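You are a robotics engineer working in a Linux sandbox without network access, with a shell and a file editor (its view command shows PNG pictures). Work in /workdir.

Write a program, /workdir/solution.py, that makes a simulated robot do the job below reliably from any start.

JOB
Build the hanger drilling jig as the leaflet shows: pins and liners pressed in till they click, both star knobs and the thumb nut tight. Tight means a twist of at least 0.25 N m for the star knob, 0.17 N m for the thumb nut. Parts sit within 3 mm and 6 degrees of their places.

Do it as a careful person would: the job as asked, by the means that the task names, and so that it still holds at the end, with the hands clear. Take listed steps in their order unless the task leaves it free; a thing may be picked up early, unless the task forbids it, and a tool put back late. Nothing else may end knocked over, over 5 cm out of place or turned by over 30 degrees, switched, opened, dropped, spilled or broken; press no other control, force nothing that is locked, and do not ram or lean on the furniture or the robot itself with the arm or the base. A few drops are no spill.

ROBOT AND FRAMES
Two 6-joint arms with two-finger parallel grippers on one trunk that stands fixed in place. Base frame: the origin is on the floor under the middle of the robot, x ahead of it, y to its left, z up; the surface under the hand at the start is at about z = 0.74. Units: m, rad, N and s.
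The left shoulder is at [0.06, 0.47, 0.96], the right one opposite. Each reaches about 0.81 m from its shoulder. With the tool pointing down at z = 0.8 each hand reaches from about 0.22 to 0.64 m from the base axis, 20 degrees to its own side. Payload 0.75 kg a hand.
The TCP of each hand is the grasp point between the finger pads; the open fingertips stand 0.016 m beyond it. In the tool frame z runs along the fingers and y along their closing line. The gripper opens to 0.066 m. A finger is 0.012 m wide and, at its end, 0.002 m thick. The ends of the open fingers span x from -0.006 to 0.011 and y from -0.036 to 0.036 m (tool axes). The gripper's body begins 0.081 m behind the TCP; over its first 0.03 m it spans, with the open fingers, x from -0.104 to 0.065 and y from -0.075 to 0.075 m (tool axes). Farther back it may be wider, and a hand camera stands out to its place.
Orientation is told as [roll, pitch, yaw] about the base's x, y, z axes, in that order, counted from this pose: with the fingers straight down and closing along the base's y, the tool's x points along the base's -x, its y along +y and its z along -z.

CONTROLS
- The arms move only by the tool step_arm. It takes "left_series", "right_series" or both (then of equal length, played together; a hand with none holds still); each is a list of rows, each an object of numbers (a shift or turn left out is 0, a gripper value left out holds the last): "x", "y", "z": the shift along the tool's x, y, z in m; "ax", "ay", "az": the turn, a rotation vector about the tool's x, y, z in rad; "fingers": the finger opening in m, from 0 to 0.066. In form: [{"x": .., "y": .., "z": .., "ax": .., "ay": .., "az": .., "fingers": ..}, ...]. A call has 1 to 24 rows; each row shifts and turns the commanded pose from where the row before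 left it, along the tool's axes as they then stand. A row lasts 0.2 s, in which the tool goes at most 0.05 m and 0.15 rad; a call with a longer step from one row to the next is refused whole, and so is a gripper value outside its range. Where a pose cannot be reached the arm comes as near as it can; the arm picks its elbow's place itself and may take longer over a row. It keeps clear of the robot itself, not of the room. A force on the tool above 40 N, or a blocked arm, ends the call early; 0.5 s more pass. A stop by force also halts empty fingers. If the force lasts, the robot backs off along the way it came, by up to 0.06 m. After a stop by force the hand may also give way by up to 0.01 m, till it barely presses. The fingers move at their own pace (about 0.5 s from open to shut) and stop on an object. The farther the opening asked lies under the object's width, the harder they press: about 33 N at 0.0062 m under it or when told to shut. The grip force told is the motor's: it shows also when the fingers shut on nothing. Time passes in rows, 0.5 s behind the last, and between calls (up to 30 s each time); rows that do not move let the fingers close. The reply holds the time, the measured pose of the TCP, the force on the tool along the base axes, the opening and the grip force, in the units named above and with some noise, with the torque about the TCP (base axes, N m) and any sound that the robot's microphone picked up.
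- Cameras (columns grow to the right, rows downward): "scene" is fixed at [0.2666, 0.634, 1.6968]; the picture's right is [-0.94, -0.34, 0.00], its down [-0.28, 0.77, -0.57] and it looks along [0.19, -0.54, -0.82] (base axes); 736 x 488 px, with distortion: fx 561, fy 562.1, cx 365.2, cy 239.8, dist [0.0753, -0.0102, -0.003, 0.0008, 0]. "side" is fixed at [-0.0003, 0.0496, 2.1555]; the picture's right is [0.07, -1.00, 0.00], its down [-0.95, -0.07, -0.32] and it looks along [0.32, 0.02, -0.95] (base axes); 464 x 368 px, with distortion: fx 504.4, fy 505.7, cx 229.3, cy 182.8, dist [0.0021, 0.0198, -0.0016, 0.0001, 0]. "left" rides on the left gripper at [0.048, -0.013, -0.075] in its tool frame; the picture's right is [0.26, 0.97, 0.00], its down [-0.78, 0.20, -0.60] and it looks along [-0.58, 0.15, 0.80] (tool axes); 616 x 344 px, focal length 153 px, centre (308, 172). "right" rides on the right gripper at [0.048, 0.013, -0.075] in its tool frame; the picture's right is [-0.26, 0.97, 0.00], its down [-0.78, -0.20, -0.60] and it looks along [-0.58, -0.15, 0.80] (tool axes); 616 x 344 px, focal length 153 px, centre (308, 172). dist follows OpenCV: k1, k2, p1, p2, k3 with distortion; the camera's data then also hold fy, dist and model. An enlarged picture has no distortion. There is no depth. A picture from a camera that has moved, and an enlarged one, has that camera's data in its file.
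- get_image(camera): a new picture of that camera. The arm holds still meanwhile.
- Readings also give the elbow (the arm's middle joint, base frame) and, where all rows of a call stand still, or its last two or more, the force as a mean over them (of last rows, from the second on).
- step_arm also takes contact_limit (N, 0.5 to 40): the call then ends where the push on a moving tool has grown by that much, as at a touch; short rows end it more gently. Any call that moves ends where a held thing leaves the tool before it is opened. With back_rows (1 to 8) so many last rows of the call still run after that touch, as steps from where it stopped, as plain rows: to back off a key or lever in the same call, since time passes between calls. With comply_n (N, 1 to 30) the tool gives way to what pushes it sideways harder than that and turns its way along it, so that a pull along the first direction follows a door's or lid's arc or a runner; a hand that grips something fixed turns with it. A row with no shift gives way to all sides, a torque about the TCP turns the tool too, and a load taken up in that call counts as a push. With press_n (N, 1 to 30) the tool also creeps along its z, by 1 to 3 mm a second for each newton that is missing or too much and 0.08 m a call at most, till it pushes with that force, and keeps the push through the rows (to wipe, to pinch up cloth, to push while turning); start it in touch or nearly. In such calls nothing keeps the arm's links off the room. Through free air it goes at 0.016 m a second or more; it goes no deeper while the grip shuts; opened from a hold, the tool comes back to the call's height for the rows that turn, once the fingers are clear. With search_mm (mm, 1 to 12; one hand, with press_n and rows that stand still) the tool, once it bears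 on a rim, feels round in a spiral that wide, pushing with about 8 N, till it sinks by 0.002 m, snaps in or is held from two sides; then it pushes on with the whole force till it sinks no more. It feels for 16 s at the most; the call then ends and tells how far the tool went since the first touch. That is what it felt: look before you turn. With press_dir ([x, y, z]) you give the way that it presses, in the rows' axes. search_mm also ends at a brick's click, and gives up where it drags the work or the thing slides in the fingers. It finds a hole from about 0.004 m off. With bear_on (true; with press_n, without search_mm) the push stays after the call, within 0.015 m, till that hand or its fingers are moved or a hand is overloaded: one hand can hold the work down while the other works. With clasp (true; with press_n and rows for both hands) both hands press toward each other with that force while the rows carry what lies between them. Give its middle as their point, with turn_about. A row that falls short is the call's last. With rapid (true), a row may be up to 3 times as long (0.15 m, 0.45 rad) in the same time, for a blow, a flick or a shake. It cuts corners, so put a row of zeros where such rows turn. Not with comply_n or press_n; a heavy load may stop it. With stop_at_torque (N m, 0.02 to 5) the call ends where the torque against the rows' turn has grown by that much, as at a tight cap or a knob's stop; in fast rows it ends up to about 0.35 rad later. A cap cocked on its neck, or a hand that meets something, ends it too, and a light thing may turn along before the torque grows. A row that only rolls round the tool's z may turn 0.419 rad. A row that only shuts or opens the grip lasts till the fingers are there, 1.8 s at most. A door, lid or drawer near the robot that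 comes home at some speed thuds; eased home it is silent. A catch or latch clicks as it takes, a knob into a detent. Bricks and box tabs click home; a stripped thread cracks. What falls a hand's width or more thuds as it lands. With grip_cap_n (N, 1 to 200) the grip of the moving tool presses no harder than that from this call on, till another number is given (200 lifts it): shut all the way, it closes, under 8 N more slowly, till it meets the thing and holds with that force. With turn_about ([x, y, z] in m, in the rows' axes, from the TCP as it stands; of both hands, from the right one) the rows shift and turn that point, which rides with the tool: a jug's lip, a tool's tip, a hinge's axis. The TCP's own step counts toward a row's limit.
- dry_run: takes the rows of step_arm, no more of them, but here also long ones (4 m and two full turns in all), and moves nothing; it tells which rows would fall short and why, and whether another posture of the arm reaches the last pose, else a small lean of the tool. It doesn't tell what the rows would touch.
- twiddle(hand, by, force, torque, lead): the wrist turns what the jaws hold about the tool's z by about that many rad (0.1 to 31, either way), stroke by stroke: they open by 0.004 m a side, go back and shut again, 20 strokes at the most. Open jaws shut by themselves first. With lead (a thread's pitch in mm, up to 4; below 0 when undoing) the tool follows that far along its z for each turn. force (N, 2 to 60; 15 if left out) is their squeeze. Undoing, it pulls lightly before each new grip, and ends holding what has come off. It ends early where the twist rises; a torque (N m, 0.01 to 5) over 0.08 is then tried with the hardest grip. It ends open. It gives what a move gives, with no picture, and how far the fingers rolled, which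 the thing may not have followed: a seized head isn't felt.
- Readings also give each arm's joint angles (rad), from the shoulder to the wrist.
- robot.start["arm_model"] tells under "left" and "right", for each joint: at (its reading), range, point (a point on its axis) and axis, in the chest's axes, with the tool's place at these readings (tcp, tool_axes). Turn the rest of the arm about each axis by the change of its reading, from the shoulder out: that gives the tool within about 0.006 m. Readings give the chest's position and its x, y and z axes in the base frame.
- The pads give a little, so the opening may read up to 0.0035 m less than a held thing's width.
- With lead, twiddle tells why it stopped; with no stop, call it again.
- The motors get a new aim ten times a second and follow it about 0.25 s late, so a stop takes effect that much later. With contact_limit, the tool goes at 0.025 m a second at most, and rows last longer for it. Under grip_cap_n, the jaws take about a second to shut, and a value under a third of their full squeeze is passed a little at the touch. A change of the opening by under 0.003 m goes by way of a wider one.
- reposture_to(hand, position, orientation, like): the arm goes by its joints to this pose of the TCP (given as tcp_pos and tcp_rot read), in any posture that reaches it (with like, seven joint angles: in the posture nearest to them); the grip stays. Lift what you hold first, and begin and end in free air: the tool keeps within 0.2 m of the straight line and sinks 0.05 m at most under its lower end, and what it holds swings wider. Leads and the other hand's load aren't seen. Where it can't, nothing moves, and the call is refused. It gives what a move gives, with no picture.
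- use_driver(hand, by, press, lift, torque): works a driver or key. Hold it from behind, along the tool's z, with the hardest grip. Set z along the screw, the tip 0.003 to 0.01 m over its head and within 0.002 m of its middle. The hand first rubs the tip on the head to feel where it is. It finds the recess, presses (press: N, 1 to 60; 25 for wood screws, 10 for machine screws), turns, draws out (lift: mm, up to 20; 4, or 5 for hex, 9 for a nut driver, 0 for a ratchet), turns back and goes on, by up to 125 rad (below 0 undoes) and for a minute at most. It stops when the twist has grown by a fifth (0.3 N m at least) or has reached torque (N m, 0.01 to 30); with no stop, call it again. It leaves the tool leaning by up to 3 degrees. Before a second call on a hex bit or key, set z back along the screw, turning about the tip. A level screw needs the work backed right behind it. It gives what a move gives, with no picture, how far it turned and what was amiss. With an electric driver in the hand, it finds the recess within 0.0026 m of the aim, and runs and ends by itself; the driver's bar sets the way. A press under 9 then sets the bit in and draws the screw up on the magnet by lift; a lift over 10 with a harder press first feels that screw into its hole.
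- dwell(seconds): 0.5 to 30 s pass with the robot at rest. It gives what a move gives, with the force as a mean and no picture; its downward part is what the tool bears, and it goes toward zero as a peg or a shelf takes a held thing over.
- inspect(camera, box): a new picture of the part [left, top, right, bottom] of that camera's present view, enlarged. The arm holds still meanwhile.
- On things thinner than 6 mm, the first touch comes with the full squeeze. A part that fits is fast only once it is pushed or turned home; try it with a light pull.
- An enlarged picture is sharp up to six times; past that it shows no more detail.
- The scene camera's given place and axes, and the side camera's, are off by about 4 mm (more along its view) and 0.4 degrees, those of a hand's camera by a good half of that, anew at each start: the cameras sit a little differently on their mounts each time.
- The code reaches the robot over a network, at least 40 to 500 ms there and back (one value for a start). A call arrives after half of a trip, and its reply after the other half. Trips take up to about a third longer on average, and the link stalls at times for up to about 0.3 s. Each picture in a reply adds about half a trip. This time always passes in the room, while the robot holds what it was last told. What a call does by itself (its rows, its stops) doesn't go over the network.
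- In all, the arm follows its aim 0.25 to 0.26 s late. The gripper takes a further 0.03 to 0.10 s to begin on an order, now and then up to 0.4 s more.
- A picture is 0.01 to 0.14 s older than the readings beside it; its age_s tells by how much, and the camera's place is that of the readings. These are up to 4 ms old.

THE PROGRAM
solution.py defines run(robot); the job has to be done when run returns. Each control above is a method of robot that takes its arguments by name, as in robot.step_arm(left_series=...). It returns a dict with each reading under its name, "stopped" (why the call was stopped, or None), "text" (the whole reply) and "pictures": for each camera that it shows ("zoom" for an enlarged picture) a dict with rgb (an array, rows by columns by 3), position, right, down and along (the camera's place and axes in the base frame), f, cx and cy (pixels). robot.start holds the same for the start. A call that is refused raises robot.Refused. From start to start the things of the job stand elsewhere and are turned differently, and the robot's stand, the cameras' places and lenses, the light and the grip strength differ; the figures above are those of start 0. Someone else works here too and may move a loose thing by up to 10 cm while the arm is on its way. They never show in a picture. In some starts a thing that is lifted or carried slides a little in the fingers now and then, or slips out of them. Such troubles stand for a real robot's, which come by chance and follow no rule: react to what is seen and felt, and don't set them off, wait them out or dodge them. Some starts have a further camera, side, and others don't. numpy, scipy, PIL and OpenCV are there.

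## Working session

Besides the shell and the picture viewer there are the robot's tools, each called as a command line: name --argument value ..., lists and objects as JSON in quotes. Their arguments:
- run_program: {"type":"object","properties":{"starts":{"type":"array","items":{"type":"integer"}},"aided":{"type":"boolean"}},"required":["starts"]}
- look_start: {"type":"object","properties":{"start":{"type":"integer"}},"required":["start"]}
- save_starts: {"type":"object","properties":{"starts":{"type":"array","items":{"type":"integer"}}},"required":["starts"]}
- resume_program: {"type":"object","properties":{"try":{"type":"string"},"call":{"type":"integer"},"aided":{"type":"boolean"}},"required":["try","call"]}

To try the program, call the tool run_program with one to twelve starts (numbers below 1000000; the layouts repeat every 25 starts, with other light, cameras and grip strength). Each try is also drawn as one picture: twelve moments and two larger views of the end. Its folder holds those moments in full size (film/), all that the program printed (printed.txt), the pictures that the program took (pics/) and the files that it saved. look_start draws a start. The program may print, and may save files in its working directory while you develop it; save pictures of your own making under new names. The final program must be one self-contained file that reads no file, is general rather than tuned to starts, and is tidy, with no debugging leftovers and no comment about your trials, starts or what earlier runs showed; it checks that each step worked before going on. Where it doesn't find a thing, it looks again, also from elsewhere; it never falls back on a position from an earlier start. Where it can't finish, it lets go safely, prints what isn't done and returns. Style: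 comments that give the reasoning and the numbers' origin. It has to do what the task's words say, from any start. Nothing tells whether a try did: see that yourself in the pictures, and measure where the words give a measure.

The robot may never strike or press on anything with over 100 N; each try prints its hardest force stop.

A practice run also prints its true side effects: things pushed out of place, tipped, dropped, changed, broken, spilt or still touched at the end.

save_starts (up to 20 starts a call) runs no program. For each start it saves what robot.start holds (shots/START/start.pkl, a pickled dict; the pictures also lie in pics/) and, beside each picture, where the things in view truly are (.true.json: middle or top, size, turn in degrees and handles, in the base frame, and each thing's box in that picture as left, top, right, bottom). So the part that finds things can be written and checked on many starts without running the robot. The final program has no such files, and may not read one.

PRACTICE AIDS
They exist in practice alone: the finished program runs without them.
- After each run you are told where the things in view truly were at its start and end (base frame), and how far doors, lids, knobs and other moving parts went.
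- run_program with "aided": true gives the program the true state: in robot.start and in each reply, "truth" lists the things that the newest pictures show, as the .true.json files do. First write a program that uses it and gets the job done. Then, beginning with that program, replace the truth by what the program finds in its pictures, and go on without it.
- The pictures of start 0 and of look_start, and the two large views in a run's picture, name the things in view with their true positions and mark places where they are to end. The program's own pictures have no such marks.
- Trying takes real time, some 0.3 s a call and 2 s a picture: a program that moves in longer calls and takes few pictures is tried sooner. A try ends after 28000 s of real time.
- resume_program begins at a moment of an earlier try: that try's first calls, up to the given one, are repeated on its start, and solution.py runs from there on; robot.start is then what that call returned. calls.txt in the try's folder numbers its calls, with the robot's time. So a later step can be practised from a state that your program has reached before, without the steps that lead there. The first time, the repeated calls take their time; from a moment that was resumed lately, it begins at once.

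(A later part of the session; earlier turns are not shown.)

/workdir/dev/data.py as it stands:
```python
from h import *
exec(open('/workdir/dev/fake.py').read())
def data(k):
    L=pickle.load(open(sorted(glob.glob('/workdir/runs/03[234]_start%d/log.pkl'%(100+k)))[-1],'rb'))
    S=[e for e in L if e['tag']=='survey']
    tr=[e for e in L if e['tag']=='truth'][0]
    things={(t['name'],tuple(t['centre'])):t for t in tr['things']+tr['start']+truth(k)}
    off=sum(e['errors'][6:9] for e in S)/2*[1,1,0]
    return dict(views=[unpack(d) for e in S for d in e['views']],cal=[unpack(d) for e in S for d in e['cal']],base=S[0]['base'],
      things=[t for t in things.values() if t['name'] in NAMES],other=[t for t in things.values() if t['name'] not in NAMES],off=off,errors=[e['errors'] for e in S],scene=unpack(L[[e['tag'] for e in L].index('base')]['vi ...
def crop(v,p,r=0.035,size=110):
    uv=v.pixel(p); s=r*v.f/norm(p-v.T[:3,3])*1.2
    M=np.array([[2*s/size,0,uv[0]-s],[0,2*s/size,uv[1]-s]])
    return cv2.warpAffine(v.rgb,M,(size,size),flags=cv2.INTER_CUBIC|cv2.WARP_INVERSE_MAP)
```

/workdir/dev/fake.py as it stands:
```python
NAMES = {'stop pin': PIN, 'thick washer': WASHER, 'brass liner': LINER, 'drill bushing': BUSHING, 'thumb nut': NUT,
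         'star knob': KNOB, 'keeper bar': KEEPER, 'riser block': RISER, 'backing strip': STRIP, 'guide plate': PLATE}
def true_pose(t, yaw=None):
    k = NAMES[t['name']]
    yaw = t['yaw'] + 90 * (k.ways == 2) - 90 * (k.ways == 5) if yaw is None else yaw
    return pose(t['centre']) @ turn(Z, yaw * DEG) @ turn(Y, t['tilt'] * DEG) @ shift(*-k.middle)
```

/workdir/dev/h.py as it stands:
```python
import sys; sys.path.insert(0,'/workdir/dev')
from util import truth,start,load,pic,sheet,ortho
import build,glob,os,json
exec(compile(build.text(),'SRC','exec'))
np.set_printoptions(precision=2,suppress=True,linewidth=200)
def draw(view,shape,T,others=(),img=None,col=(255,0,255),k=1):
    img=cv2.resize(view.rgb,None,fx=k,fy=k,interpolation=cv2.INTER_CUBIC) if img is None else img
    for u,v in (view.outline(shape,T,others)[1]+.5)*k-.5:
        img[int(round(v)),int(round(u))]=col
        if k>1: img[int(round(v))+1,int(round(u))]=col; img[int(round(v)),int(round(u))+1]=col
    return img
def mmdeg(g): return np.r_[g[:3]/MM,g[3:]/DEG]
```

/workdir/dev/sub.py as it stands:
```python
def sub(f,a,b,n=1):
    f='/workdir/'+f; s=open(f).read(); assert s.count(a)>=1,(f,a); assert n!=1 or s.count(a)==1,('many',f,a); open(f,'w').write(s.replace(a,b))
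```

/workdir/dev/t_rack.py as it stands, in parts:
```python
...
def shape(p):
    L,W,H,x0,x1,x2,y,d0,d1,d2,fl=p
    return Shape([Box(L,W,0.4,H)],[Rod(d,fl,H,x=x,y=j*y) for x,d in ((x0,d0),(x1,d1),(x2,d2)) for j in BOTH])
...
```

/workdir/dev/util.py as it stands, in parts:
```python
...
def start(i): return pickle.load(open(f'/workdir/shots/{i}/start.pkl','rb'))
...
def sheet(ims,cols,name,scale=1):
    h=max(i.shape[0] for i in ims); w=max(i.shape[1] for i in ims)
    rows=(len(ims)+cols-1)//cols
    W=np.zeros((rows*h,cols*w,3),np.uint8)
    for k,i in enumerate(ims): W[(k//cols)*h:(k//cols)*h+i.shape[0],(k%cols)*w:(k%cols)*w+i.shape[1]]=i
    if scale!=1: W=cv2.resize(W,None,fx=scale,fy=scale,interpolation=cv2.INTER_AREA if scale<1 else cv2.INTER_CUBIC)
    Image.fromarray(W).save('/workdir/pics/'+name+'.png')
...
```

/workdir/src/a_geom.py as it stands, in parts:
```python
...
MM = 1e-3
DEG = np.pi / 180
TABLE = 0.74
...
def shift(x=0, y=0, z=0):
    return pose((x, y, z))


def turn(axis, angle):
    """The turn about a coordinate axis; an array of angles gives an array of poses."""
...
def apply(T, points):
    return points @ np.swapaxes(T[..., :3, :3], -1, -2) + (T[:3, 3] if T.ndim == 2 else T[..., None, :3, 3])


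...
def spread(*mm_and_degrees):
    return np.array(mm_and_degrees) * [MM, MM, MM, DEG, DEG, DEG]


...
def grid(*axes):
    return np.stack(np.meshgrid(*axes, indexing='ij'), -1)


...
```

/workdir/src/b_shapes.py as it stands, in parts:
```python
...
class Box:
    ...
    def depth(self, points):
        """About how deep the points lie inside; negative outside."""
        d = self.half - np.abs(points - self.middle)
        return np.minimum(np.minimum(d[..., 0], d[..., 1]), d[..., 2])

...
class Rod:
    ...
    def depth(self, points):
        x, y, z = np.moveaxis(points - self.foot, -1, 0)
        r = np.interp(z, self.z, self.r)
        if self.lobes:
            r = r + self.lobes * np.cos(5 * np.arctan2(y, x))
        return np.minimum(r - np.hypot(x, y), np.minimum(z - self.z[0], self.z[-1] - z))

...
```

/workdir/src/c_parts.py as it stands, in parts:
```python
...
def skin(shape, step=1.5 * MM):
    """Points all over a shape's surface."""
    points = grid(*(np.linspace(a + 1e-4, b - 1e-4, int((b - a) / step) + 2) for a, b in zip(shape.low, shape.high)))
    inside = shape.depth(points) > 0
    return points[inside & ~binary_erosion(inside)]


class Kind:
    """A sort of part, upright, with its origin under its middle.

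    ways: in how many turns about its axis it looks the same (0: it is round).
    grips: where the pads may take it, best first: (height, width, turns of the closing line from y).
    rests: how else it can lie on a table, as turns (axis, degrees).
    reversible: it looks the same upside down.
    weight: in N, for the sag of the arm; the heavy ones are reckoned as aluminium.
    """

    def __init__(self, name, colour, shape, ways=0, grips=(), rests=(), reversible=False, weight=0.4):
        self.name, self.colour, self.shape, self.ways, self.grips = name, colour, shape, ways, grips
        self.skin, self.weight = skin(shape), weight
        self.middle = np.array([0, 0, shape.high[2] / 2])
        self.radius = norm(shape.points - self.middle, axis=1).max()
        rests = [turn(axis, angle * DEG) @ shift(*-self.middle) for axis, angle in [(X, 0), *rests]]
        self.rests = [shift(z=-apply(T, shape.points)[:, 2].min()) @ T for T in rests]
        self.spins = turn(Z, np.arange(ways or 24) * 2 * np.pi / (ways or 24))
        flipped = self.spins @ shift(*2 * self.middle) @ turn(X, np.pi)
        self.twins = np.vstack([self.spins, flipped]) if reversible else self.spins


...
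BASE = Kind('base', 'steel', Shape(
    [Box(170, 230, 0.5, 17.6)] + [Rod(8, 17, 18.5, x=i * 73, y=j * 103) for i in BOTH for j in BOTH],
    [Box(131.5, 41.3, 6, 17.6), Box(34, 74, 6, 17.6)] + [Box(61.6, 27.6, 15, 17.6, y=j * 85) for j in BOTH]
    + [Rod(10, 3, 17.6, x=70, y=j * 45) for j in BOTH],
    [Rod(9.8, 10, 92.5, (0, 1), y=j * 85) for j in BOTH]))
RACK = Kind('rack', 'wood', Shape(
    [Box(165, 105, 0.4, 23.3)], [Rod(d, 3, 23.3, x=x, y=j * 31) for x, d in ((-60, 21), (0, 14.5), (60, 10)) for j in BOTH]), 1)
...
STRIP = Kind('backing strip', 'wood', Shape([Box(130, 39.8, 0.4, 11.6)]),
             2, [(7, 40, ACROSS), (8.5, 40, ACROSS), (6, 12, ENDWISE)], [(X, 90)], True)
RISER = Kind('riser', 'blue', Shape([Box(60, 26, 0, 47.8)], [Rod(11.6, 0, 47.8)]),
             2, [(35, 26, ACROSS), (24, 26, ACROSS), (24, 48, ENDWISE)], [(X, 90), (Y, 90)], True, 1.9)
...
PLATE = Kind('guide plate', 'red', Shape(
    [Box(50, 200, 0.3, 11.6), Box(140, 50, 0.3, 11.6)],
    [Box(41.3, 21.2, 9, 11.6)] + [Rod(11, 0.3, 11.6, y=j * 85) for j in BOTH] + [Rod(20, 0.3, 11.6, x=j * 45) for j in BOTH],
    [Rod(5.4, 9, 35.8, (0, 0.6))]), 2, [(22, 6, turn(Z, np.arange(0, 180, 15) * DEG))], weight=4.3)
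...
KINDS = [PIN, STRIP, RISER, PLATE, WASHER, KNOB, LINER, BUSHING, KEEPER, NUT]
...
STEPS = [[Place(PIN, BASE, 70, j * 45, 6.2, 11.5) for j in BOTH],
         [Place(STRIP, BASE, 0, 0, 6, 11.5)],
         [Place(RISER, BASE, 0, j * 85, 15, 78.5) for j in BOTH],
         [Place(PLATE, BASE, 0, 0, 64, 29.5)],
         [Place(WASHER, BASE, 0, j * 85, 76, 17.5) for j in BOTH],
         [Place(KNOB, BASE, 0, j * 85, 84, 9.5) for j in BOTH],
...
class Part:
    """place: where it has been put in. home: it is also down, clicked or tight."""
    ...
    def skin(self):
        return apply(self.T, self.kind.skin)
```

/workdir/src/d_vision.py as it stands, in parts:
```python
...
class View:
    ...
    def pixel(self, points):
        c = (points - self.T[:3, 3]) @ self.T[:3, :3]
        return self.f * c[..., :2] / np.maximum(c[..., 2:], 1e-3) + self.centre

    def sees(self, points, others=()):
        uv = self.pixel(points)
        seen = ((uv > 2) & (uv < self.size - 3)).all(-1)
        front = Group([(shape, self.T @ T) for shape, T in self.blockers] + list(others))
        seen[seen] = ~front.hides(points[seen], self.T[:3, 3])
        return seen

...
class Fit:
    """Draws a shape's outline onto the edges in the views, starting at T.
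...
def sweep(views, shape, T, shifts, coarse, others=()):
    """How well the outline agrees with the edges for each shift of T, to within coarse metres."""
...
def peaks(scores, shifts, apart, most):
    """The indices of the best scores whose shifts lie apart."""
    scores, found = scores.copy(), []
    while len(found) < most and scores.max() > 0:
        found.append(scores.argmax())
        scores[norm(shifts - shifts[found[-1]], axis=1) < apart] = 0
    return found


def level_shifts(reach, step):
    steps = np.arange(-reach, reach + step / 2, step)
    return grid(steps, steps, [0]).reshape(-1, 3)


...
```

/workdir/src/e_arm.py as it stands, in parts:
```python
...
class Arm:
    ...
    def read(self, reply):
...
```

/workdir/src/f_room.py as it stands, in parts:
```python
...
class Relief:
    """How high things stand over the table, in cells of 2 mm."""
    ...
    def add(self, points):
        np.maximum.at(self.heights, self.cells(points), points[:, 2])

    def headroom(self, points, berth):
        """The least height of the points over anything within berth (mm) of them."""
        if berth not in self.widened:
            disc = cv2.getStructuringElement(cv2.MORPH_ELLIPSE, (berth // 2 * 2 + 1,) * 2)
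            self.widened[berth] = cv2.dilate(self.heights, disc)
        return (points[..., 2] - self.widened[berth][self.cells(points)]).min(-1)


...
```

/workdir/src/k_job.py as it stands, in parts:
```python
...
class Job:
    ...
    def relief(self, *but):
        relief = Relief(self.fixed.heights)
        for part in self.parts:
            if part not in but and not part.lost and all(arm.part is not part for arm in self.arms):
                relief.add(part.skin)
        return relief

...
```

```bash
cd /workdir; sed -i "s/'steel'/'grey'/; s/'black'/'grey'/; s/'brass'/'yellow'/" src/c_parts.py; grep -n "Kind(" src/c_parts.py | cut -c1-70
cat > src/j_find.py <<'E'


# ---------------------------------------------------------------- finding things on the table

# Colours as the logarithms of red over green and of blue over green, less those of the table.
# Measured so, they are the same in any light and camera to about 0.03.
PALETTE = {'table': (0, 0), 'grey': (0.05, 0.08), 'wood': (0.26, -0.26), 'yellow': (0.3, -0.6),
           'red': (0.7, 0), 'blue': (-0.15, 0.3)}
UNSEEN = len(PALETTE)


def tones(view):
    red, green, blue = cv2.split(np.log(cv2.GaussianBlur(view.rgb.astype(np.float32), (0, 0), 1) + 6))
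    return np.dstack([red - green, blue - green])


def table_tone(views):
    """The commonest colour of the table's plane in one camera's views."""
    points = grid(np.arange(0.3, 0.65, 0.005), np.arange(-0.45, 0.45, 0.005), [TABLE]).reshape(-1, 3)
    samples = np.vstack([tones(v)[tuple(v.pixel(points[v.sees(points)]).astype(int).T[::-1])] for v in views])
    bins = np.arange(-1, 1, 0.005)
    counts = gaussian_filter(np.histogram2d(*samples.T, bins)[0], 3)
    return bins[np.array(np.unravel_index(counts.argmax(), counts.shape))]


def colours(view):
    """Each pixel's nearest colour of the palette; UNSEEN on the fingers and towards the horizon."""
    labels = norm(tones(view)[:, :, None] - view.tone - np.float32([*PALETTE.values()]), axis=-1).argmin(-1)
    pixels = grid(*(np.arange(2, size, 4) for size in view.size))
    rays = np.dstack([(pixels - view.centre) / view.f, np.ones(pixels.shape[:2])]) @ view.T[:3, :3].T
    rays /= norm(rays, axis=-1, keepdims=True)
    seen = view.sees(view.T[:3, 3] + 0.3 * rays) & (rays[..., 2] < -0.4)
    return np.where(cv2.resize(np.uint8(seen.T), view.size, interpolation=cv2.INTER_NEAREST), labels, UNSEEN).astype(np.uint8)


class Volume:
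    """A grid over the table that tells, for each point, in how many views it shows each colour."""
    CORNER, STEP, SIZE = np.array([0.17, -0.63, TABLE]), 3 * MM, (224, 420, 50)

    def __init__(self, views):
        self.counts = np.zeros((UNSEEN, *self.SIZE), np.uint8)
        for view in views:
            labels, R = colours(view), view.T[:3, :3]
            camera = np.array([[view.f, 0, view.centre[0]], [0, view.f, view.centre[1]], [0, 0, 1]]) @ R.T
            levels = [camera @ np.c_[[0, self.STEP, 0], [self.STEP, 0, 0], self.CORNER + [0, 0, k * self.STEP] - view.T[:3, 3]]
                      for k in range(self.SIZE[2])]
            seen = np.stack([cv2.warpPerspective(labels, H, self.SIZE[1::-1], None, cv2.INTER_NEAREST | cv2.WARP_INVERSE_MAP,
                                                 cv2.BORDER_CONSTANT, UNSEEN) for H in levels], -1)
            self.counts += seen == np.arange(UNSEEN, dtype=np.uint8)[:, None, None, None]
        self.total = np.maximum(self.counts.sum(0, np.uint8), 1).ravel()
        self.floor = self.CORNER + self.STEP * grid(*map(np.arange, self.SIZE[:2]), [0])[:, :, 0]

    def share(self, colour, roots, points):
        """The mean share of views that show the colour at these points, counted from each root."""
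        strides = np.array([self.SIZE[1] * self.SIZE[2], self.SIZE[2], 1])
        index = (np.rint((roots - self.CORNER) / self.STEP) @ strides).astype(int)[:, None] + np.rint(points / self.STEP).astype(int) @ strides
        counts = self.counts[[*PALETTE].index(colour)].ravel()
        return (counts.take(index, mode='clip') / self.total.take(index, mode='clip')).mean(1)

    def roots(self, relief, raised):
        """The grid points at which a part may stand: on the table, or also on and in the things of the relief."""
        x, y, _ = np.moveaxis(self.floor, -1, 0)
        points = self.floor[(x > 0.235) & (x < 0.775) & (np.abs(y) < 0.56)]
        if raised:
            levels = -relief.headroom(points[:, None], 16) / self.STEP + 0.5
            points = np.vstack([points[levels >= k] + [0, 0, k * self.STEP] for k in range(36)])
        return points


def best_views(views, point, most):
    """Those that see the point from nearest and most from above."""
    views = [view for view in views if view.sees(point[None])[0]]
    return sorted(views, key=lambda v: (point - v.T[:3, 3])[2] * v.f / norm(point - v.T[:3, 3]) ** 2)[:most]


def postures(kind, rests):
    """The poses at the origin that a part can have in these rests, 15 degrees or 10 mm apart."""
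    found = []
    for rest in rests:
        on_end = abs(rest[2, 2]) > 0.99
        period = 360 / kind.ways if on_end and kind.ways or kind.ways == 2 else 0 if on_end else 360
        found += [turn(Z, yaw * DEG) @ rest for yaw in np.arange(0, period or 1, min(15, 0.6 / kind.radius))]
    return found


def candidates(views, volume, kind, poses, roots, seeds, sigma, around):
    """Fits of the kind where its colour shows; for each pose, at so many seeds where it stands out most."""
    sample = kind.skin[np.random.default_rng(0).choice(len(kind.skin), 40)]
    roots = roots[volume.share(kind.colour, roots, apply(poses[0], sample[:8]) * [0.5, 0.5, 1]) > 0.2]
    starts = []
    for T in poses:
        points = apply(T, sample)
        inside = volume.share(kind.colour, roots, points)
        at, inside = roots[inside > 0.45], inside[inside > 0.45]
        if not len(at):
            continue
        ring = points + 15 * MM * points * [1, 1, 0] / (norm(points[:, :2], axis=1, keepdims=True) + 1e-9)
        for k in peaks(1 + inside - volume.share(kind.colour, at, ring), at * [1, 1, 0], 25 * MM, seeds):
            shifts = at[norm(at[:, :2] - at[k, :2], axis=1) < 25 * MM] - at[k]
            seed = shift(*at[k]) @ T
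            scores = sweep(best_views(views, apply(seed, kind.middle), 5), kind.shape, seed, shifts, volume.STEP)
            starts.append((scores.max(), shift(*shifts[scores.argmax()]) @ seed))
    fits, tried = [], []
    for _, T in sorted(starts, key=lambda start: -start[0]):
        middle = apply(T, kind.middle)
        if len(tried) < 14 and sum(norm(middle - other) < 15 * MM for other in tried) < 4:
            tried.append(middle)
            fits.append(Fit(best_views(views, middle, 8), kind.shape, T, sigma, around(middle), (8, 4)))
    return fits


def overlap(part, other):
    """Whether two things cannot both be there."""
    return norm(part.middle - other.middle) < part.kind.radius + other.kind.radius + 0.05 and any(
        (b.kind.shape.depth(apply(inv(b.T), a.skin[::5])) > 1.5 * MM).mean() > 0.08 or norm(a.middle - b.middle) < 6 * MM
        for a, b in ((part, other), (other, part)))
E
cat > dev/t_find.py <<'E'
from data import *
import time
WANT={k:sum(p.kind is k for p in sum(STEPS,[])) for k in KINDS}; WANT[RACK]=1
def search(views,base,verbose):
    t0=time.time(); vol=Volume(views); things=[base]; ts=[round(time.time()-t0,1)]
    around=lambda p:[(o.kind.shape,o.T) for o in things if norm(o.middle-p)<o.kind.radius+.12]
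    big=[PLATE,STRIP,RISER]; small=[k for k in KINDS if k not in big]
    for kinds,raised,rests,seeds in ((([RACK],0,0,2)),(big,0,0,3),(small,0,0,8),(KINDS,1,1,30),(KINDS,1,0,30),(KINDS,1,2,30)):
        t0=time.time(); relief=Relief()
        for o in things: relief.add(o.skin)
        roots=vol.roots(relief,raised); C=[]
        for kind in kinds:
            if sum(o.kind is kind for o in things)<WANT[kind]:
                R=kind.rests if rests==0 else kind.rests[:1]
                if rests==2:
                    R=[turn(Y,a*DEG)@shift(*-kind.middle) for a in (15,30,45,60)]; R=[shift(z=-apply(T,kind.shape.points)[:,2].min())@T for T in R]
                sig=spread(3,3,3,6,6,8) if rests==2 else spread(3,3,2,2,2,8) if raised else spread(3,3,.3,.5,.5,8)
                C+=[(f.score,Part(kind,f.T),f.count) for f in candidates(views,vol,kind,postures(kind,R),roots,seeds,sig,around)]
        for s,p,n in sorted(C,key=lambda c:-c[0]):
            if not any(overlap(p,o) for o in things) and s>.4:
                if s>.55 and sum(o.kind is p.kind for o in things)<WANT[p.kind]: p.score=s; p.stage=len(ts); things.append(p)
                elif verbose: print('    left',len(ts),p.kind.name,p.middle*1e3,'%.2f %.2f'%(p.T[2,2],s),n)
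        ts.append(round(time.time()-t0,1))
    return things,ts,vol
if __name__=='__main__':
  for k in map(int,sys.argv[1:]):
    d=data(k)
    for a in (0,1):
        tone=table_tone(d['views'][10*a:10*a+10])
        for v in d['views'][10*a:10*a+10]+d['cal'][8*a:8*a+8]: v.tone=tone
    things,ts,vol=search(d['views']+d['cal'],Part(BASE,d['base']),True)
    print(k,len(things)-2,ts,'min score %.2f'%min(p.score for p in things[1:]))
    for t in d['things']:
        c=np.array(t['centre'])+d['off']; m=[p for p in things if p.kind is NAMES[t['name']] and norm(p.middle-c)<.014]
        tilt=m and np.degrees(np.arccos(np.clip(m[0].T[2,2],-1,1)))
        if not m or abs(tilt-t['tilt'])>6 or m[0].stage>3 or m[0].score<.6: print('   ',t['name'],c*1e3,t['tilt'],'MISSING' if not m else (m[0].middle*1e3,round(tilt),round(m[0].score,2),m[0].stage))
    sys.stdout.flush()
E
cd dev; time python3 t_find.py 2
```

```text
35:BASE = Kind('base', 'grey', Shape(
40:RACK = Kind('rack', 'wood', Shape(
45:PIN = Kind('stop pin', 'grey', Shape([Rod(10, 0, 11.5, (1, 0)), Rod
47:STRIP = Kind('backing strip', 'wood', Shape([Box(130, 39.8, 0.4, 11
49:RISER = Kind('riser', 'blue', Shape([Box(60, 26, 0, 47.8)], [Rod(11
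52:PLATE = Kind('guide plate', 'red', Shape(
56:WASHER = Kind('washer', 'grey', Shape([Rod(25, 0, 8, (0.7, 0.7))], 
59:KNOB = Kind('star knob', 'grey', Shape([Rod(21.8, 0, 15.7), Rod(38.
61:LINER = Kind('liner', 'yellow', Shape([Rod(19.9, 0, 12.2, (0.8, 0))
63:BUSHING = Kind('bushing', 'grey', Shape(
66:KEEPER = Kind('keeper bar', 'yellow', Shape([Box(39.7, 20, 0, 16.1)
68:NUT = Kind('thumb nut', 'yellow', Shape([Rod(18.5, 0, 8), Rod(25, 8
    left 2 backing strip [316.84 220.39 745.43] 1.00 0.69 858
    left 2 backing strip [ 488.89 -454.26  760.3 ] -0.01 0.53 685
    left 2 backing strip [ 347.15 -554.75  760.01] -0.00 0.44 271
    left 2 backing strip [ 343.71 -558.59  760.04] 0.00 0.42 368
    left 2 backing strip [ 500.6  -449.62  745.  ] 1.00 0.41 806
    left 3 washer [708.31 375.45 752.37] -0.00 0.58 803
    left 3 washer [727.08 371.21 752.57] -0.01 0.55 820
    left 3 washer [727.05 371.21 752.6 ] 0.01 0.55 820
    left 3 washer [708.27 377.9  752.68] 0.00 0.51 751
    left 3 washer [ 364.34 -510.54  752.7 ] -0.00 0.51 638
    left 3 washer [ 362.64 -512.47  752.72] 0.00 0.51 633
    left 3 stop pin [ 364.95 -528.89  748.65] 0.01 0.50 722
    left 3 stop pin [715.38 359.52 747.98] 0.01 0.50 964
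    left 3 star knob [719.57 366.48 760.82] -0.02 0.50 843
    left 3 stop pin [ 367.97 -529.14  748.15] -0.00 0.49 734
    left 3 star knob [720.2  367.81 760.82] -0.01 0.48 820
    left 3 stop pin [ 364.74 -531.09  748.3 ] 0.00 0.47 563
    left 3 bushing [704.66 368.46 755.54] -0.28 0.47 1199
    left 3 washer [728.11 371.14 752.47] 0.00 0.47 782
    left 3 washer [ 363.57 -548.07  752.39] -0.00 0.45 513
    left 3 washer [ 336.24 -268.52  743.94] 1.00 0.44 426
    left 3 bushing [700.47 367.99 756.77] -0.28 0.44 1226
    left 3 stop pin [ 357.49 -526.51  748.31] 0.01 0.44 495
    left 3 bushing [710.79 362.7  757.08] -0.26 0.43 1213
    left 3 stop pin [ 353.88 -557.56  748.1 ] 0.00 0.43 492
    left 3 stop pin [ 366.53 -536.37  759.92] 1.00 0.43 494
    left 3 washer [ 365.3  -517.89  744.35] 1.00 0.43 629
    left 3 bushing [712.84 363.02 756.35] -0.27 0.43 1279
    left 3 star knob [ 706.21 -357.53  761.21] 0.01 0.43 868
    left 3 bushing [711.53 362.71 757.11] -0.26 0.41 1174
    left 3 bushing [ 368.36 -533.88  758.61] -1.00 0.40 806
    left 4 stop pin [703.03 363.2  759.49] 1.00 0.53 813
    left 4 stop pin [ 365.26 -536.65  759.61] 1.00 0.45 494
    left 4 stop pin [ 367.33 -537.03  758.95] 1.00 0.45 490
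    left 5 stop pin [715.05 359.41 747.06] 0.08 0.54 1019
    left 5 stop pin [ 363.56 -537.76  746.69] -0.03 0.52 554
    left 5 stop pin [ 364.41 -528.11  750.22] 0.00 0.51 722
    left 5 stop pin [ 367.95 -528.57  748.5 ] -0.02 0.49 734
    left 5 stop pin [ 367.33 -537.03  758.95] 1.00 0.45 490
    left 5 stop pin [720.1  359.06 749.47] 0.03 0.44 915
    left 6 stop pin [701.73 363.26 759.62] 0.86 0.56 883
    left 6 stop pin [701.9  362.73 758.67] 0.84 0.56 890
    left 6 stop pin [695.49 -17.66 761.16] 0.75 0.54 1845
    left 6 stop pin [704.9  332.07 760.11] 0.68 0.52 1213
    left 6 stop pin [703.69   9.94 751.83] 0.47 0.51 1812
    left 6 stop pin [697.64   2.52 757.14] 0.83 0.51 1478
    left 6 stop pin [ 360.09 -555.64  763.21] 0.98 0.47 377
    left 6 stop pin [ 359.19 -538.28  759.16] 0.98 0.43 483
    left 6 stop pin [ 369.03 -543.85  759.21] 0.97 0.42 546
2 16 [4.2, 8.0, 10.5, 27.3, 1.4, 31.4, 72.4] min score 0.58
    stop pin [385.7  142.63 760.  ] 0 MISSING
    stop pin [486.7  -64.37 760.  ] 0 MISSING
real	2m37.101s
user	2m38.004s
sys	0m0.865s
```

```bash
cd /workdir; cat > dev/t_share.py <<'E'
from data import *
res={}
for k in range(0,20,3):
    d=data(k)
    for a in (0,1):
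        tone=table_tone(d['views'][10*a:10*a+10])
        for v in d['views'][10*a:10*a+10]+d['cal'][8*a:8*a+8]: v.tone=tone
    vol=Volume(d['views'])
    for t in d['things']:
        kind=NAMES[t['name']]
        if t['tilt']>3: continue
        T=shift(*d['off'])@true_pose(t)
        P=grid(*(np.arange(a+.001,b,.002) for a,b in zip(kind.shape.low,kind.shape.high))).reshape(-1,3)
        dep=kind.shape.depth(P); P=P[dep>min(.0025,dep.max()*.6)]
        top=P[P[:,2]>=np.percentile(P[:,2],75)]
        sh=level_shifts(.009,.003)+T[:3,3]
        R=T[:3,:3]
        res.setdefault(kind.name,[]).append([vol.share(kind.colour,sh,q[np.random.choice(len(q),40)]@R.T).max() for q in (kind.skin,P,top)]+[vol.share('table',sh,top[np.random.choice(len(top),40)]@R.T).min()])
    if k in (3,6):
        pal=np.uint8([(0,160,0),(128,128,128),(200,150,90),(255,230,0),(255,0,0),(0,0,255),(0,0,0)])
        sheet([x for v in d['views'][10:16] for x in (v.rgb,pal[colours(v)])],4,'lab%d'%k,.75)
for n,v in res.items(): print(n,np.percentile(v,[0,50],axis=0).T.round(2).tolist())
E
cd dev; time python3 t_share.py
```

```text
backing strip [[0.82, 0.92], [0.94, 1.0], [0.92, 1.0], [0.0, 0.0]]
guide plate [[0.94, 0.96], [0.98, 1.0], [0.97, 1.0], [0.0, 0.0]]
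riser [[0.79, 0.9], [0.98, 1.0], [1.0, 1.0], [0.0, 0.0]]
washer [[0.69, 0.75], [0.85, 0.92], [0.93, 0.99], [0.0, 0.02]]
bushing [[0.55, 0.88], [0.69, 0.93], [0.95, 0.99], [0.0, 0.01]]
keeper bar [[0.6, 0.81], [0.61, 0.99], [0.64, 1.0], [0.0, 0.0]]
stop pin [[0.29, 0.41], [0.35, 0.62], [0.75, 0.9], [0.0, 0.06]]
star knob [[0.54, 0.74], [0.76, 0.94], [0.97, 1.0], [0.0, 0.0]]
liner [[0.57, 0.83], [0.69, 0.98], [0.68, 0.93], [0.0, 0.01]]
thumb nut [[0.46, 0.88], [0.59, 1.0], [0.59, 1.0], [0.0, 0.0]]
real	0m23.667s
user	0m38.475s
sys	0m0.805s
```

View /workdir/pics/lab3.png

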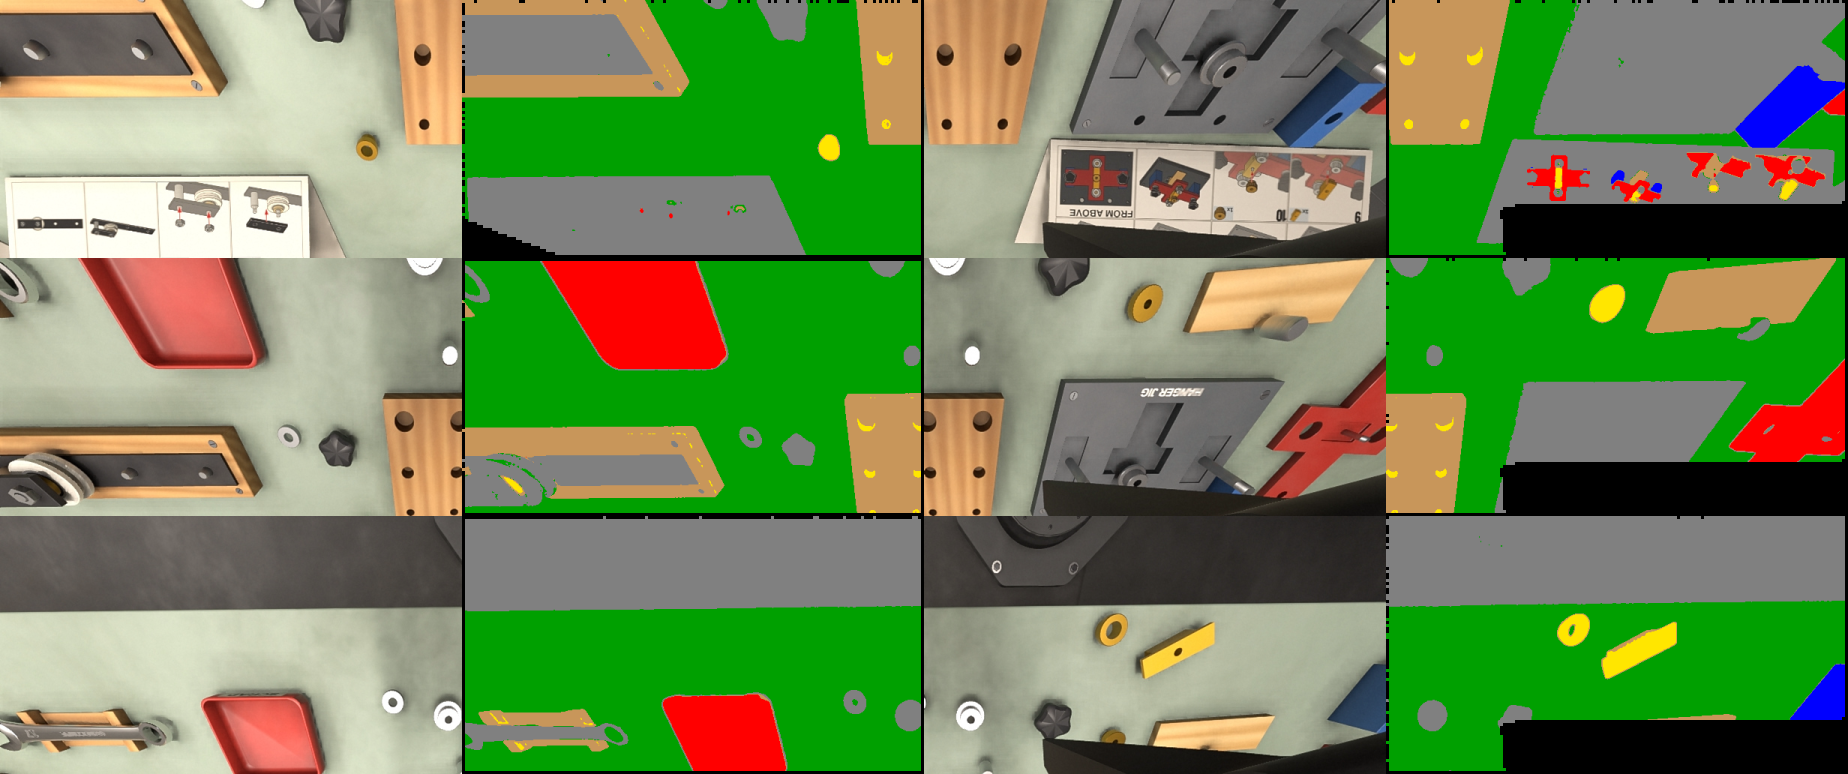

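```bash
cd /workdir; python3 - <<'E'
import sys; sys.path.insert(0,'dev')
from sub import sub
s=open('src/j_find.py').read()
i=s.index('def colours(view)')
s=s[:i]+'''def colours(view, tone):
    """Each pixel's nearest colour of the palette; UNSEEN on the fingers and towards the horizon."""
    labels = norm(tones(view)[:, :, None] - np.float32(tone + [*PALETTE.values()]), axis=-1).argmin(-1)
    pixels = grid(*(np.linspace(3, size - 4, size // 4) for size in view.size))
    rays = np.dstack([(pixels - view.centre) / view.f, np.ones(pixels.shape[:2])]) @ view.T[:3, :3].T
    rays /= norm(rays, axis=-1, keepdims=True)
    seen = view.sees(view.T[:3, 3] + 0.3 * rays) & (rays[..., 2] < -0.4)
    return np.uint8(np.where(cv2.resize(np.uint8(seen.T), view.size, interpolation=cv2.INTER_NEAREST), labels, UNSEEN))


def disc(diameter):
    return cv2.getStructuringElement(cv2.MORPH_ELLIPSE, (int(diameter) | 1,) * 2)


class Volume:
    """A grid over the table that tells, for each point, in how many views it shows each colour."""
    CORNER, STEP, SIZE = np.array([0.17, -0.63, TABLE]), 3 * MM, (224, 420, 50)

    def __init__(self, views):
        self.floor = self.CORNER + self.STEP * grid(*map(np.arange, self.SIZE[:2]), [0])[:, :, 0]
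        self.counts = np.zeros((UNSEEN, *self.SIZE), np.uint8)
        for view in views:
            # Each level of the grid is a plane, which a homography maps into the picture.
            camera = np.array([[view.f, 0, view.centre[0]], [0, view.f, view.centre[1]], [0, 0, 1]]) @ view.T[:3, :3].T
            levels = [camera @ np.c_[[0, 1, 0], [1, 0, 0], (self.CORNER - view.T[:3, 3]) / self.STEP + [0, 0, k]]
                      for k in range(self.SIZE[2])]
            seen = [cv2.warpPerspective(view.colours, H, self.SIZE[1::-1], None, cv2.INTER_NEAREST | cv2.WARP_INVERSE_MAP,
                                        cv2.BORDER_CONSTANT, UNSEEN) for H in levels]
            self.counts += np.stack(seen, -1) == np.arange(UNSEEN, dtype=np.uint8)[:, None, None, None]
        self.total = np.maximum(self.counts.sum(0, np.uint8), 1)

    def share(self, colour, roots, points):
        """The mean share of views that show the colour at these points, counted from each root."""
        strides = [self.SIZE[1] * self.SIZE[2], self.SIZE[2], 1]
        index = np.add.outer(*(np.rint(p / self.STEP).astype(int) @ strides for p in (roots - self.CORNER, points)))
        return (self.counts[[*PALETTE].index(colour)].take(index, mode='clip') / self.total.take(index, mode='clip')).mean(1)

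    def strange(self, relief, size):
        """Where no view shows the table, nor does the relief explain that, over a patch of that size."""
        hidden = (self.counts[0, :, :, 0] == 0) & (relief.headroom(self.floor[:, :, None], 4) > -MM)
        return cv2.morphologyEx(np.uint8(hidden), cv2.MORPH_OPEN, disc(size / self.STEP)) > 0

    def roots(self, relief, raised):
        """Where a part may stand: on the table, or also on and in the things of the relief."""
        x, y, _ = np.moveaxis(self.floor, -1, 0)
        points = self.floor[(x > 0.235) & (x < 0.775) & (np.abs(y) < 0.56) & ~self.strange(relief, 54 * MM)]
        levels = 0.5 - raised * relief.headroom(points[:, None], 16) / self.STEP
        return np.vstack([points[levels >= k] + [0, 0, k * self.STEP] for k in range(36)])


def best_views(views, point, most):
    """Those that see the point largest and most from above."""
    def worth(view):
        uv, ray = view.pixel(point), view.T[:3, 3] - point
        seen = (uv > 8).all() and (uv < view.size - 8).all() and view.colours[int(uv[1]), int(uv[0])] != UNSEEN
        return seen * view.f * ray[2] / (ray @ ray)
    return [view for view in sorted(views, key=worth)[-most:] if worth(view)]


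def postures(kind, rests):
    """The poses at the origin that a part can have in these rests, 15 degrees or 10 mm apart."""
    found = []
    for rest in rests:
        period = 180 if kind.ways == 2 else 360 if abs(rest[2, 2]) < 0.99 else 360 / (kind.ways or 360)
        found += [turn(Z, yaw * DEG) @ rest for yaw in np.arange(0, period, min(15, 0.6 / kind.radius))]
    return found


def candidates(views, volume, kind, poses, roots, seeds, sigma, around):
    """Fits of the kind where its colour shows; for each pose, at so many seeds where it stands out most."""
    starts = []
    for T in poses:
        # Only the top shows a steel part's colour: its sides mirror the table.
        core = apply(T, kind.core)
        core = core[np.argsort(core[:, 2], kind='stable')[-len(core) // 4:]]
        at = roots[volume.share(kind.colour, roots, core[::len(core) // 4]) > 0.3]
        inside = volume.share(kind.colour, at, core)
        at, inside = at[inside > 0.45], inside[inside > 0.45]
        ring = core + 18 * MM * core * [1, 1, 0] / (norm(core[:, :2], axis=1, keepdims=True) + 1e-9)
        for k in peaks(1 + inside - volume.share(kind.colour, at, ring), at * [1, 1, 0], 25 * MM, seeds):
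            shifts = at[norm(at[:, :2] - at[k, :2], axis=1) < 25 * MM] - at[k]
            seed = shift(*at[k]) @ T
            scores = sweep(best_views(views, apply(seed, kind.middle), 4), kind.shape, seed, shifts, volume.STEP)
            starts.append((scores.max(), shift(*shifts[scores.argmax()]) @ seed))
    fits, tried = [], []
    for _, T in sorted(starts, key=lambda start: -start[0]):
        middle = apply(T, kind.middle)
        if len(tried) < 12 and sum(norm(middle - other) < 15 * MM for other in tried) < 3:
            tried.append(middle)
            fits.append(Fit(best_views(views, middle, 6), kind.shape, T, sigma, around(middle), (8, 4)))
    return fits


'''+s[s.index('def overlap'):]
open('src/j_find.py','w').write(s)
sub('src/d_vision.py',"scores.max() > 0:","scores.max(initial=0) > 0:")
sub('src/c_parts.py','''class Kind:
''','''def core(shape, count=120):
    """Some points well inside a shape."""
    points = np.random.default_rng(0).uniform(shape.low, shape.high, (50 * count, 3))
    return points[shape.depth(points) > 2 * MM][:count]


class Kind:
''')
sub('src/c_parts.py',"self.skin, self.weight = skin(shape), weight","self.skin, self.core, self.weight = skin(shape), core(shape), weight")
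s=open('dev/t_find.py').read()
s=s.replace("v.tone=tone","v.colours=colours(v,tone)").replace("(([RACK],0,0,2)),(big,0,0,3),(small,0,0,8),(KINDS,1,1,30),(KINDS,1,0,30),(KINDS,1,2,30))","([RACK],0,1,2),(big,0,1,2),(small,0,1,12),(KINDS,1,1,30),(KINDS,0,0,4),(KINDS,1,0,30),(KINDS,1,2,30))")
s=s.replace("R=kind.rests if rests==0","R=kind.rests[1:] if rests==0").replace("elif verbose:","elif verbose and s>.45 and (sum(o.kind is p.kind for o in things)<WANT[p.kind] or s>.5):").replace("s>.55 and","s>.58 and")
open('dev/t_find.py','w').write(s)
E
cd dev; export OMP_NUM_THREADS=1 OPENBLAS_NUM_THREADS=1; (timeout 550 python3 t_find.py 0 2 4 6 8 > /tmp/a.txt 2>&1 &  timeout 550 python3 t_find.py 1 3 5 7 9 > /tmp/b.txt 2>&1; wait); cat /tmp/a.txt /tmp/b.txt
```

```text
    left 3 stop pin [ 493.02 -198.09  760.07] 1.00 0.58 915
    left 3 stop pin [768.08 384.81 759.81] 1.00 0.55 607
    left 3 stop pin [771.81 423.65 760.04] 1.00 0.48 404
    left 4 stop pin [769.66 385.03 758.67] 1.00 0.56 607
    left 4 bushing [ 410.32 -454.3   758.85] 1.00 0.46 980
    left 4 bushing [ 410.32 -454.3   758.85] 1.00 0.46 980
    left 5 bushing [774.39 423.41 758.47] -1.00 0.47 655
    left 6 bushing [769.    45.52 757.55] -0.20 0.52 2019
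0 14 [1.4, 5.2, 5.9, 4.5, 20.8, 1.8, 24.5, 73.9] min score 0.58
    guide plate [582.46 400.52 758.  ] 0 MISSING
    drill bushing [ 682.46 -143.48  756.  ] 105 (array([ 686.13, -143.65,  755.46]), 105, np.float64(0.7), 6)
    stop pin [ 489.46 -197.48  760.  ] 0 (array([ 492.97, -198.17,  760.18]), 1, np.float64(0.58), 4)
    left 2 backing strip [316.84 220.39 745.43] 1.00 0.69 858
2 15 [1.3, 4.5, 5.2, 3.7, 20.5, 0.0, 0.0, 55.5] min score 0.67
    guide plate [535.7  265.63 758.  ] 0 MISSING
    left 4 stop pin [ 241.82 -227.44  760.09] 1.00 0.48 178
    left 4 stop pin [ 241.65 -222.56  759.88] 1.00 0.46 181
    left 4 stop pin [708.62 212.8  757.38] 1.00 0.46 992
    left 4 stop pin [ 361.93 -515.42  762.26] 1.00 0.45 365
    left 5 stop pin [ 367.87 -540.52  748.28] 0.00 0.50 456
4 15 [1.4, 4.4, 5.5, 3.1, 14.8, 2.0, 0.0, 65.2] min score 0.63
    guide plate [539.06 341.27 758.  ] 0 MISSING
    stop pin [502.06 -88.73 748.  ] 90 (array([499.91, -85.64, 747.79]), 90, np.float64(0.63), 5)
    left 2 backing strip [324.31 120.06 745.24] 1.00 0.70 1435
    left 3 stop pin [ 484.13 -192.1   758.79] 1.00 0.57 1037
    left 3 thumb nut [631.82  60.26 749.15] 1.00 0.50 1252
    left 3 washer [ 351.5  -422.72  744.14] 1.00 0.50 422
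    left 3 liner [630.07  59.32 749.33] 1.00 0.47 1390
    left 4 stop pin [ 484.18 -192.01  758.11] 1.00 0.58 1040
    left 4 stop pin [697.47 353.45 753.77] 1.00 0.52 1183
    left 4 liner [632.2   59.86 746.9 ] 1.00 0.49 1382
    left 4 stop pin [734.23 247.15 759.02] 1.00 0.46 1093
    left 4 stop pin [ 347.06 -532.72  759.93] 1.00 0.45 197
    left 5 stop pin [499.77   3.54 747.59] -0.02 0.56 1280
    left 5 stop pin [ 349.47 -547.56  747.98] -0.00 0.53 198
    left 5 stop pin [ 349.82 -549.46  760.01] -1.00 0.48 248
    left 6 stop pin [499.99   3.22 747.35] -0.04 0.57 1026
    left 6 riser [318.61 454.01 774.46] 0.01 0.45 246
    left 7 riser [300.14 455.37 780.53] 0.53 0.57 236
    left 7 riser [297.36 455.32 778.85] 0.54 0.54 230
1 13 [1.5, 5.2, 4.6, 3.5, 19.6, 4.8, 21.6, 54.6] min score 0.69
    guide plate [495.37 413.63 758.  ] 0 MISSING
    riser block [308.37 474.63 764.  ] 0 MISSING
    stop pin [ 485.37 -188.37  760.  ] 0 MISSING
    brass liner [628.37  65.63 752.  ] 90 (array([629.43,  60.74, 752.01]), 90, np.float64(0.75), 5)
    stop pin [499.37  18.63 748.  ] 90 (array([500.15,  14.39, 747.57]), 90, np.float64(0.69), 5)
    left 2 backing strip [423.56  99.42 746.05] 1.00 0.60 1230
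    left 3 stop pin [ 461.51 -179.85  759.58] 1.00 0.57 920
    left 3 stop pin [692.79 268.27 759.69] 1.00 0.50 1094
    left 4 stop pin [ 461.47 -179.99  759.46] 1.00 0.57 920
    left 4 stop pin [694.64 270.12 757.99] 1.00 0.51 1096
    left 4 stop pin [678.23 -38.12 755.85] 1.00 0.46 1128
    left 5 stop pin [703.72 298.31 748.39] 0.00 0.48 1284
    left 6 stop pin [705.09 299.07 747.71] 0.11 0.55 1041
    left 6 stop pin [687.9  -38.47 757.07] -0.99 0.49 1418
    left 6 bushing [695.35 305.22 752.38] -0.29 0.49 1755
    left 7 stop pin [686.33   1.77 755.98] 0.75 0.56 1267
    left 7 bushing [693.88  80.07 764.35] 0.60 0.55 2181
    left 7 bushing [695.31  78.65 763.76] 0.65 0.54 2210
    left 7 stop pin [699.47 221.28 757.39] 0.97 0.52 970
    left 7 stop pin [699.04 221.09 757.82] 0.97 0.50 971
    left 7 stop pin [703.15 221.78 758.19] 0.89 0.48 930
    left 7 stop pin [687.52 -17.47 753.39] 0.81 0.46 1237
3 13 [1.5, 4.5, 7.2, 3.7, 19.5, 4.1, 51.4, 248.3] min score 0.72
    guide plate [537.3  270.91 758.  ] 0 MISSING
    drill bushing [584.3   26.91 764.  ] 0 MISSING
    stop pin [439.3   87.91 772.  ] 0 (array([441.78,  91.57, 771.77]), 1, np.float64(0.72), 4)
    stop pin [ 457.3  -183.09  760.  ] 0 MISSING
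```

```bash
cd /workdir; python3 - <<'E'
import sys; sys.path.insert(0,'dev')
from sub import sub
s=open('src/j_find.py').read()
s=s[:s.index('def overlap')]+'''def overlap(part, other):
    """Whether two things cannot both be there."""
    return any((b.kind.shape.depth(apply(inv(b.T) @ a.T, a.kind.core)) > 0).mean() > 0.12 for a, b in ((part, other), (other, part)))
'''
open('src/j_find.py','w').write(s)
sub('src/j_find.py',"    return np.uint8(np.where(cv2.resize(np.uint8(seen.T), view.size, interpolation=cv2.INTER_NEAREST), labels, UNSEEN))","    return cv2.medianBlur(np.uint8(np.where(cv2.resize(np.uint8(seen.T), view.size), labels, UNSEEN)), 7)")
sub('src/j_find.py','''    def roots(self, relief, raised):
        """Where a part may stand: on the table, or also on and in the things of the relief."""
        x, y, _ = np.moveaxis(self.floor, -1, 0)
        points = self.floor[(x > 0.235) & (x < 0.775) & (np.abs(y) < 0.56) & ~self.strange(relief, 54 * MM)]''','''    def roots(self, kind, relief, raised):
        """Where a part may stand: on the table, or also on and in the things of the relief."""
        x, y, _ = np.moveaxis(self.floor, -1, 0)
        points = self.floor[(x > 0.235) & (x < 0.775) & (np.abs(y) < 0.56) & ~self.strange(relief, 2 * kind.radius + 8 * MM)]''')
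sub('dev/t_find.py',"roots=vol.roots(relief,raised); ","")
sub('dev/t_find.py',"postures(kind,R),roots,","postures(kind,R),vol.roots(kind,relief,raised),")
sub('dev/t_find.py',"s>.58 and","s>.55 and")
E
cd dev; export OMP_NUM_THREADS=1 OPENBLAS_NUM_THREADS=1; (timeout 550 python3 t_find.py 0 2 4 6 8 > /tmp/a.txt 2>&1 &  timeout 550 python3 t_find.py 1 3 5 7 9 > /tmp/b.txt 2>&1; wait); cat /tmp/a.txt /tmp/b.txt
```

```text
    left 3 stop pin [768.1  384.95 759.88] 1.00 0.56 607
    left 5 bushing [774.39 423.41 758.47] -1.00 0.47 655
0 16 [2.0, 6.9, 6.7, 5.1, 1.4, 2.4, 22.2, 0.0] min score 0.58
    drill bushing [ 682.46 -143.48  756.  ] 105 (array([ 686.13, -143.65,  755.46]), 105, np.float64(0.7), 6)
    stop pin [ 489.46 -197.48  760.  ] 0 (array([ 493.02, -198.09,  760.07]), 0, np.float64(0.58), 3)
2 16 [1.8, 6.4, 6.5, 4.8, 0.0, 0.0, 0.0, 0.0] min score 0.67
    left 4 stop pin [708.62 212.8  757.38] 1.00 0.46 992
    left 4 stop pin [ 361.93 -515.42  762.26] 1.00 0.45 365
4 16 [1.8, 6.4, 5.8, 4.6, 0.9, 1.5, 0.0, 0.0] min score 0.63
    stop pin [502.06 -88.73 748.  ] 90 (array([499.91, -85.64, 747.79]), 90, np.float64(0.63), 5)
    left 4 stop pin [685.96 223.07 760.77] 1.00 0.46 1006
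    left 4 stop pin [685.96 223.07 760.77] 1.00 0.46 1006
6 15 [1.9, 6.5, 4.8, 5.1, 2.6, 3.6, 47.6, 71.1] min score 0.61
    drill bushing [ 570.4  -171.41  756.  ] 105 (array([ 573.07, -168.73,  755.06]), 105, np.float64(0.73), 6)
    stop pin [562.4  -25.41 766.  ] 0 MISSING
    stop pin [ 391.4  -197.41  748.  ] 90 (array([ 393.7 , -196.3 ,  747.16]), 90, np.float64(0.61), 5)
    left 3 stop pin [712.24 185.37 759.71] 1.00 0.47 1092
    left 4 stop pin [712.32 185.34 759.48] 1.00 0.50 1107
    left 6 stop pin [708.28 182.1  747.36] 0.02 0.46 1300
    left 7 stop pin [717.62 151.91 755.37] 0.78 0.53 1321
    left 7 stop pin [ 743.98 -139.16  756.99] 0.84 0.52 1242
    left 7 stop pin [713.26 184.94 757.54] 0.81 0.51 1214
    left 7 stop pin [437.54  35.25 760.2 ] 0.96 0.49 924
    left 7 stop pin [437.48  35.28 760.19] 0.96 0.48 913
8 14 [2.0, 5.2, 5.3, 4.3, 1.3, 1.5, 23.9, 66.0] min score 0.67
    stop pin [495.63  11.05 766.  ] 0 MISSING
    stop pin [425.63  32.05 760.  ] 0 MISSING
    left 3 washer [ 352.84 -416.69  744.23] 1.00 0.51 423
    left 3 thumb nut [631.82  60.26 749.15] 1.00 0.50 1252
    left 3 liner [630.07  59.32 749.33] 1.00 0.47 1390
    left 3 stop pin [699.37 385.63 759.86] 1.00 0.46 1207
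    left 4 stop pin [697.47 353.45 753.77] 1.00 0.52 1183
    left 4 liner [632.2   59.86 746.9 ] 1.00 0.49 1382
    left 4 stop pin [ 347.06 -532.72  759.93] 1.00 0.45 197
1 16 [1.8, 6.7, 5.6, 5.0, 1.7, 5.2, 0.0, 0.0] min score 0.55
    stop pin [ 485.37 -188.37  760.  ] 0 (array([ 484.16, -191.9 ,  759.07]), 0, np.float64(0.55), 3)
    brass liner [628.37  65.63 752.  ] 90 (array([629.43,  60.74, 752.01]), 90, np.float64(0.75), 5)
    stop pin [499.37  18.63 748.  ] 90 (array([500.2 ,  14.36, 747.49]), 90, np.float64(0.72), 5)
    left 4 stop pin [694.94 305.99 759.23] 1.00 0.52 1127
    left 5 bushing [ 398.68 -197.79  756.18] -0.28 0.46 424
    left 7 bushing [655.1  -16.   752.51] 0.46 0.48 1268
    left 7 bushing [ 541.74 -313.47  757.12] 0.83 0.46 1342
3 15 [1.9, 5.9, 5.0, 4.7, 3.4, 2.1, 28.8, 104.5] min score 0.57
    drill bushing [584.3   26.91 764.  ] 0 MISSING
    stop pin [439.3   87.91 772.  ] 0 (array([441.78,  91.57, 771.77]), 1, np.float64(0.72), 4)
    stop pin [ 457.3  -183.09  760.  ] 0 (array([ 461.51, -179.85,  759.58]), 0, np.float64(0.57), 3)
5 16 [1.6, 6.6, 5.4, 5.6, 1.4, 0.0, 0.0, 0.0] min score 0.70
    stop pin [ 515.03 -288.13  772.  ] 0 (array([ 519.05, -285.87,  771.01]), 1, np.float64(0.71), 4)
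    left 2 backing strip [ 492.8  -503.69  745.71] 1.00 0.52 558
    left 3 stop pin [ 349.54 -557.01  760.01] 1.00 0.52 197
    left 3 liner [324.69 117.56 750.03] 1.00 0.49 1171
    left 3 liner [ 557.35 -269.61  749.75] 1.00 0.47 946
    left 4 liner [ 557.39 -269.95  749.53] 1.00 0.47 947
7 16 [1.6, 5.8, 5.1, 5.4, 0.4, 4.1, 0.0, 0.0] min score 0.69
    brass liner [325.54 120.64 762.  ] 0 (array([324.17, 121.8 , 761.47]), 1, np.float64(0.75), 4)
    brass liner [ 563.54 -272.36  752.  ] 76 (array([ 560.86, -271.69,  751.21]), 77, np.float64(0.77), 5)
    left 3 thumb nut [ 667.05 -188.02  749.27] 1.00 0.67 1065
9 16 [1.7, 6.8, 6.3, 4.6, 1.2, 0.0, 0.0, 0.0] min score 0.64
    stop pin [335.62  88.38 772.  ] 0 (array([339.87,  87.97, 771.52]), 1, np.float64(0.65), 4)
```

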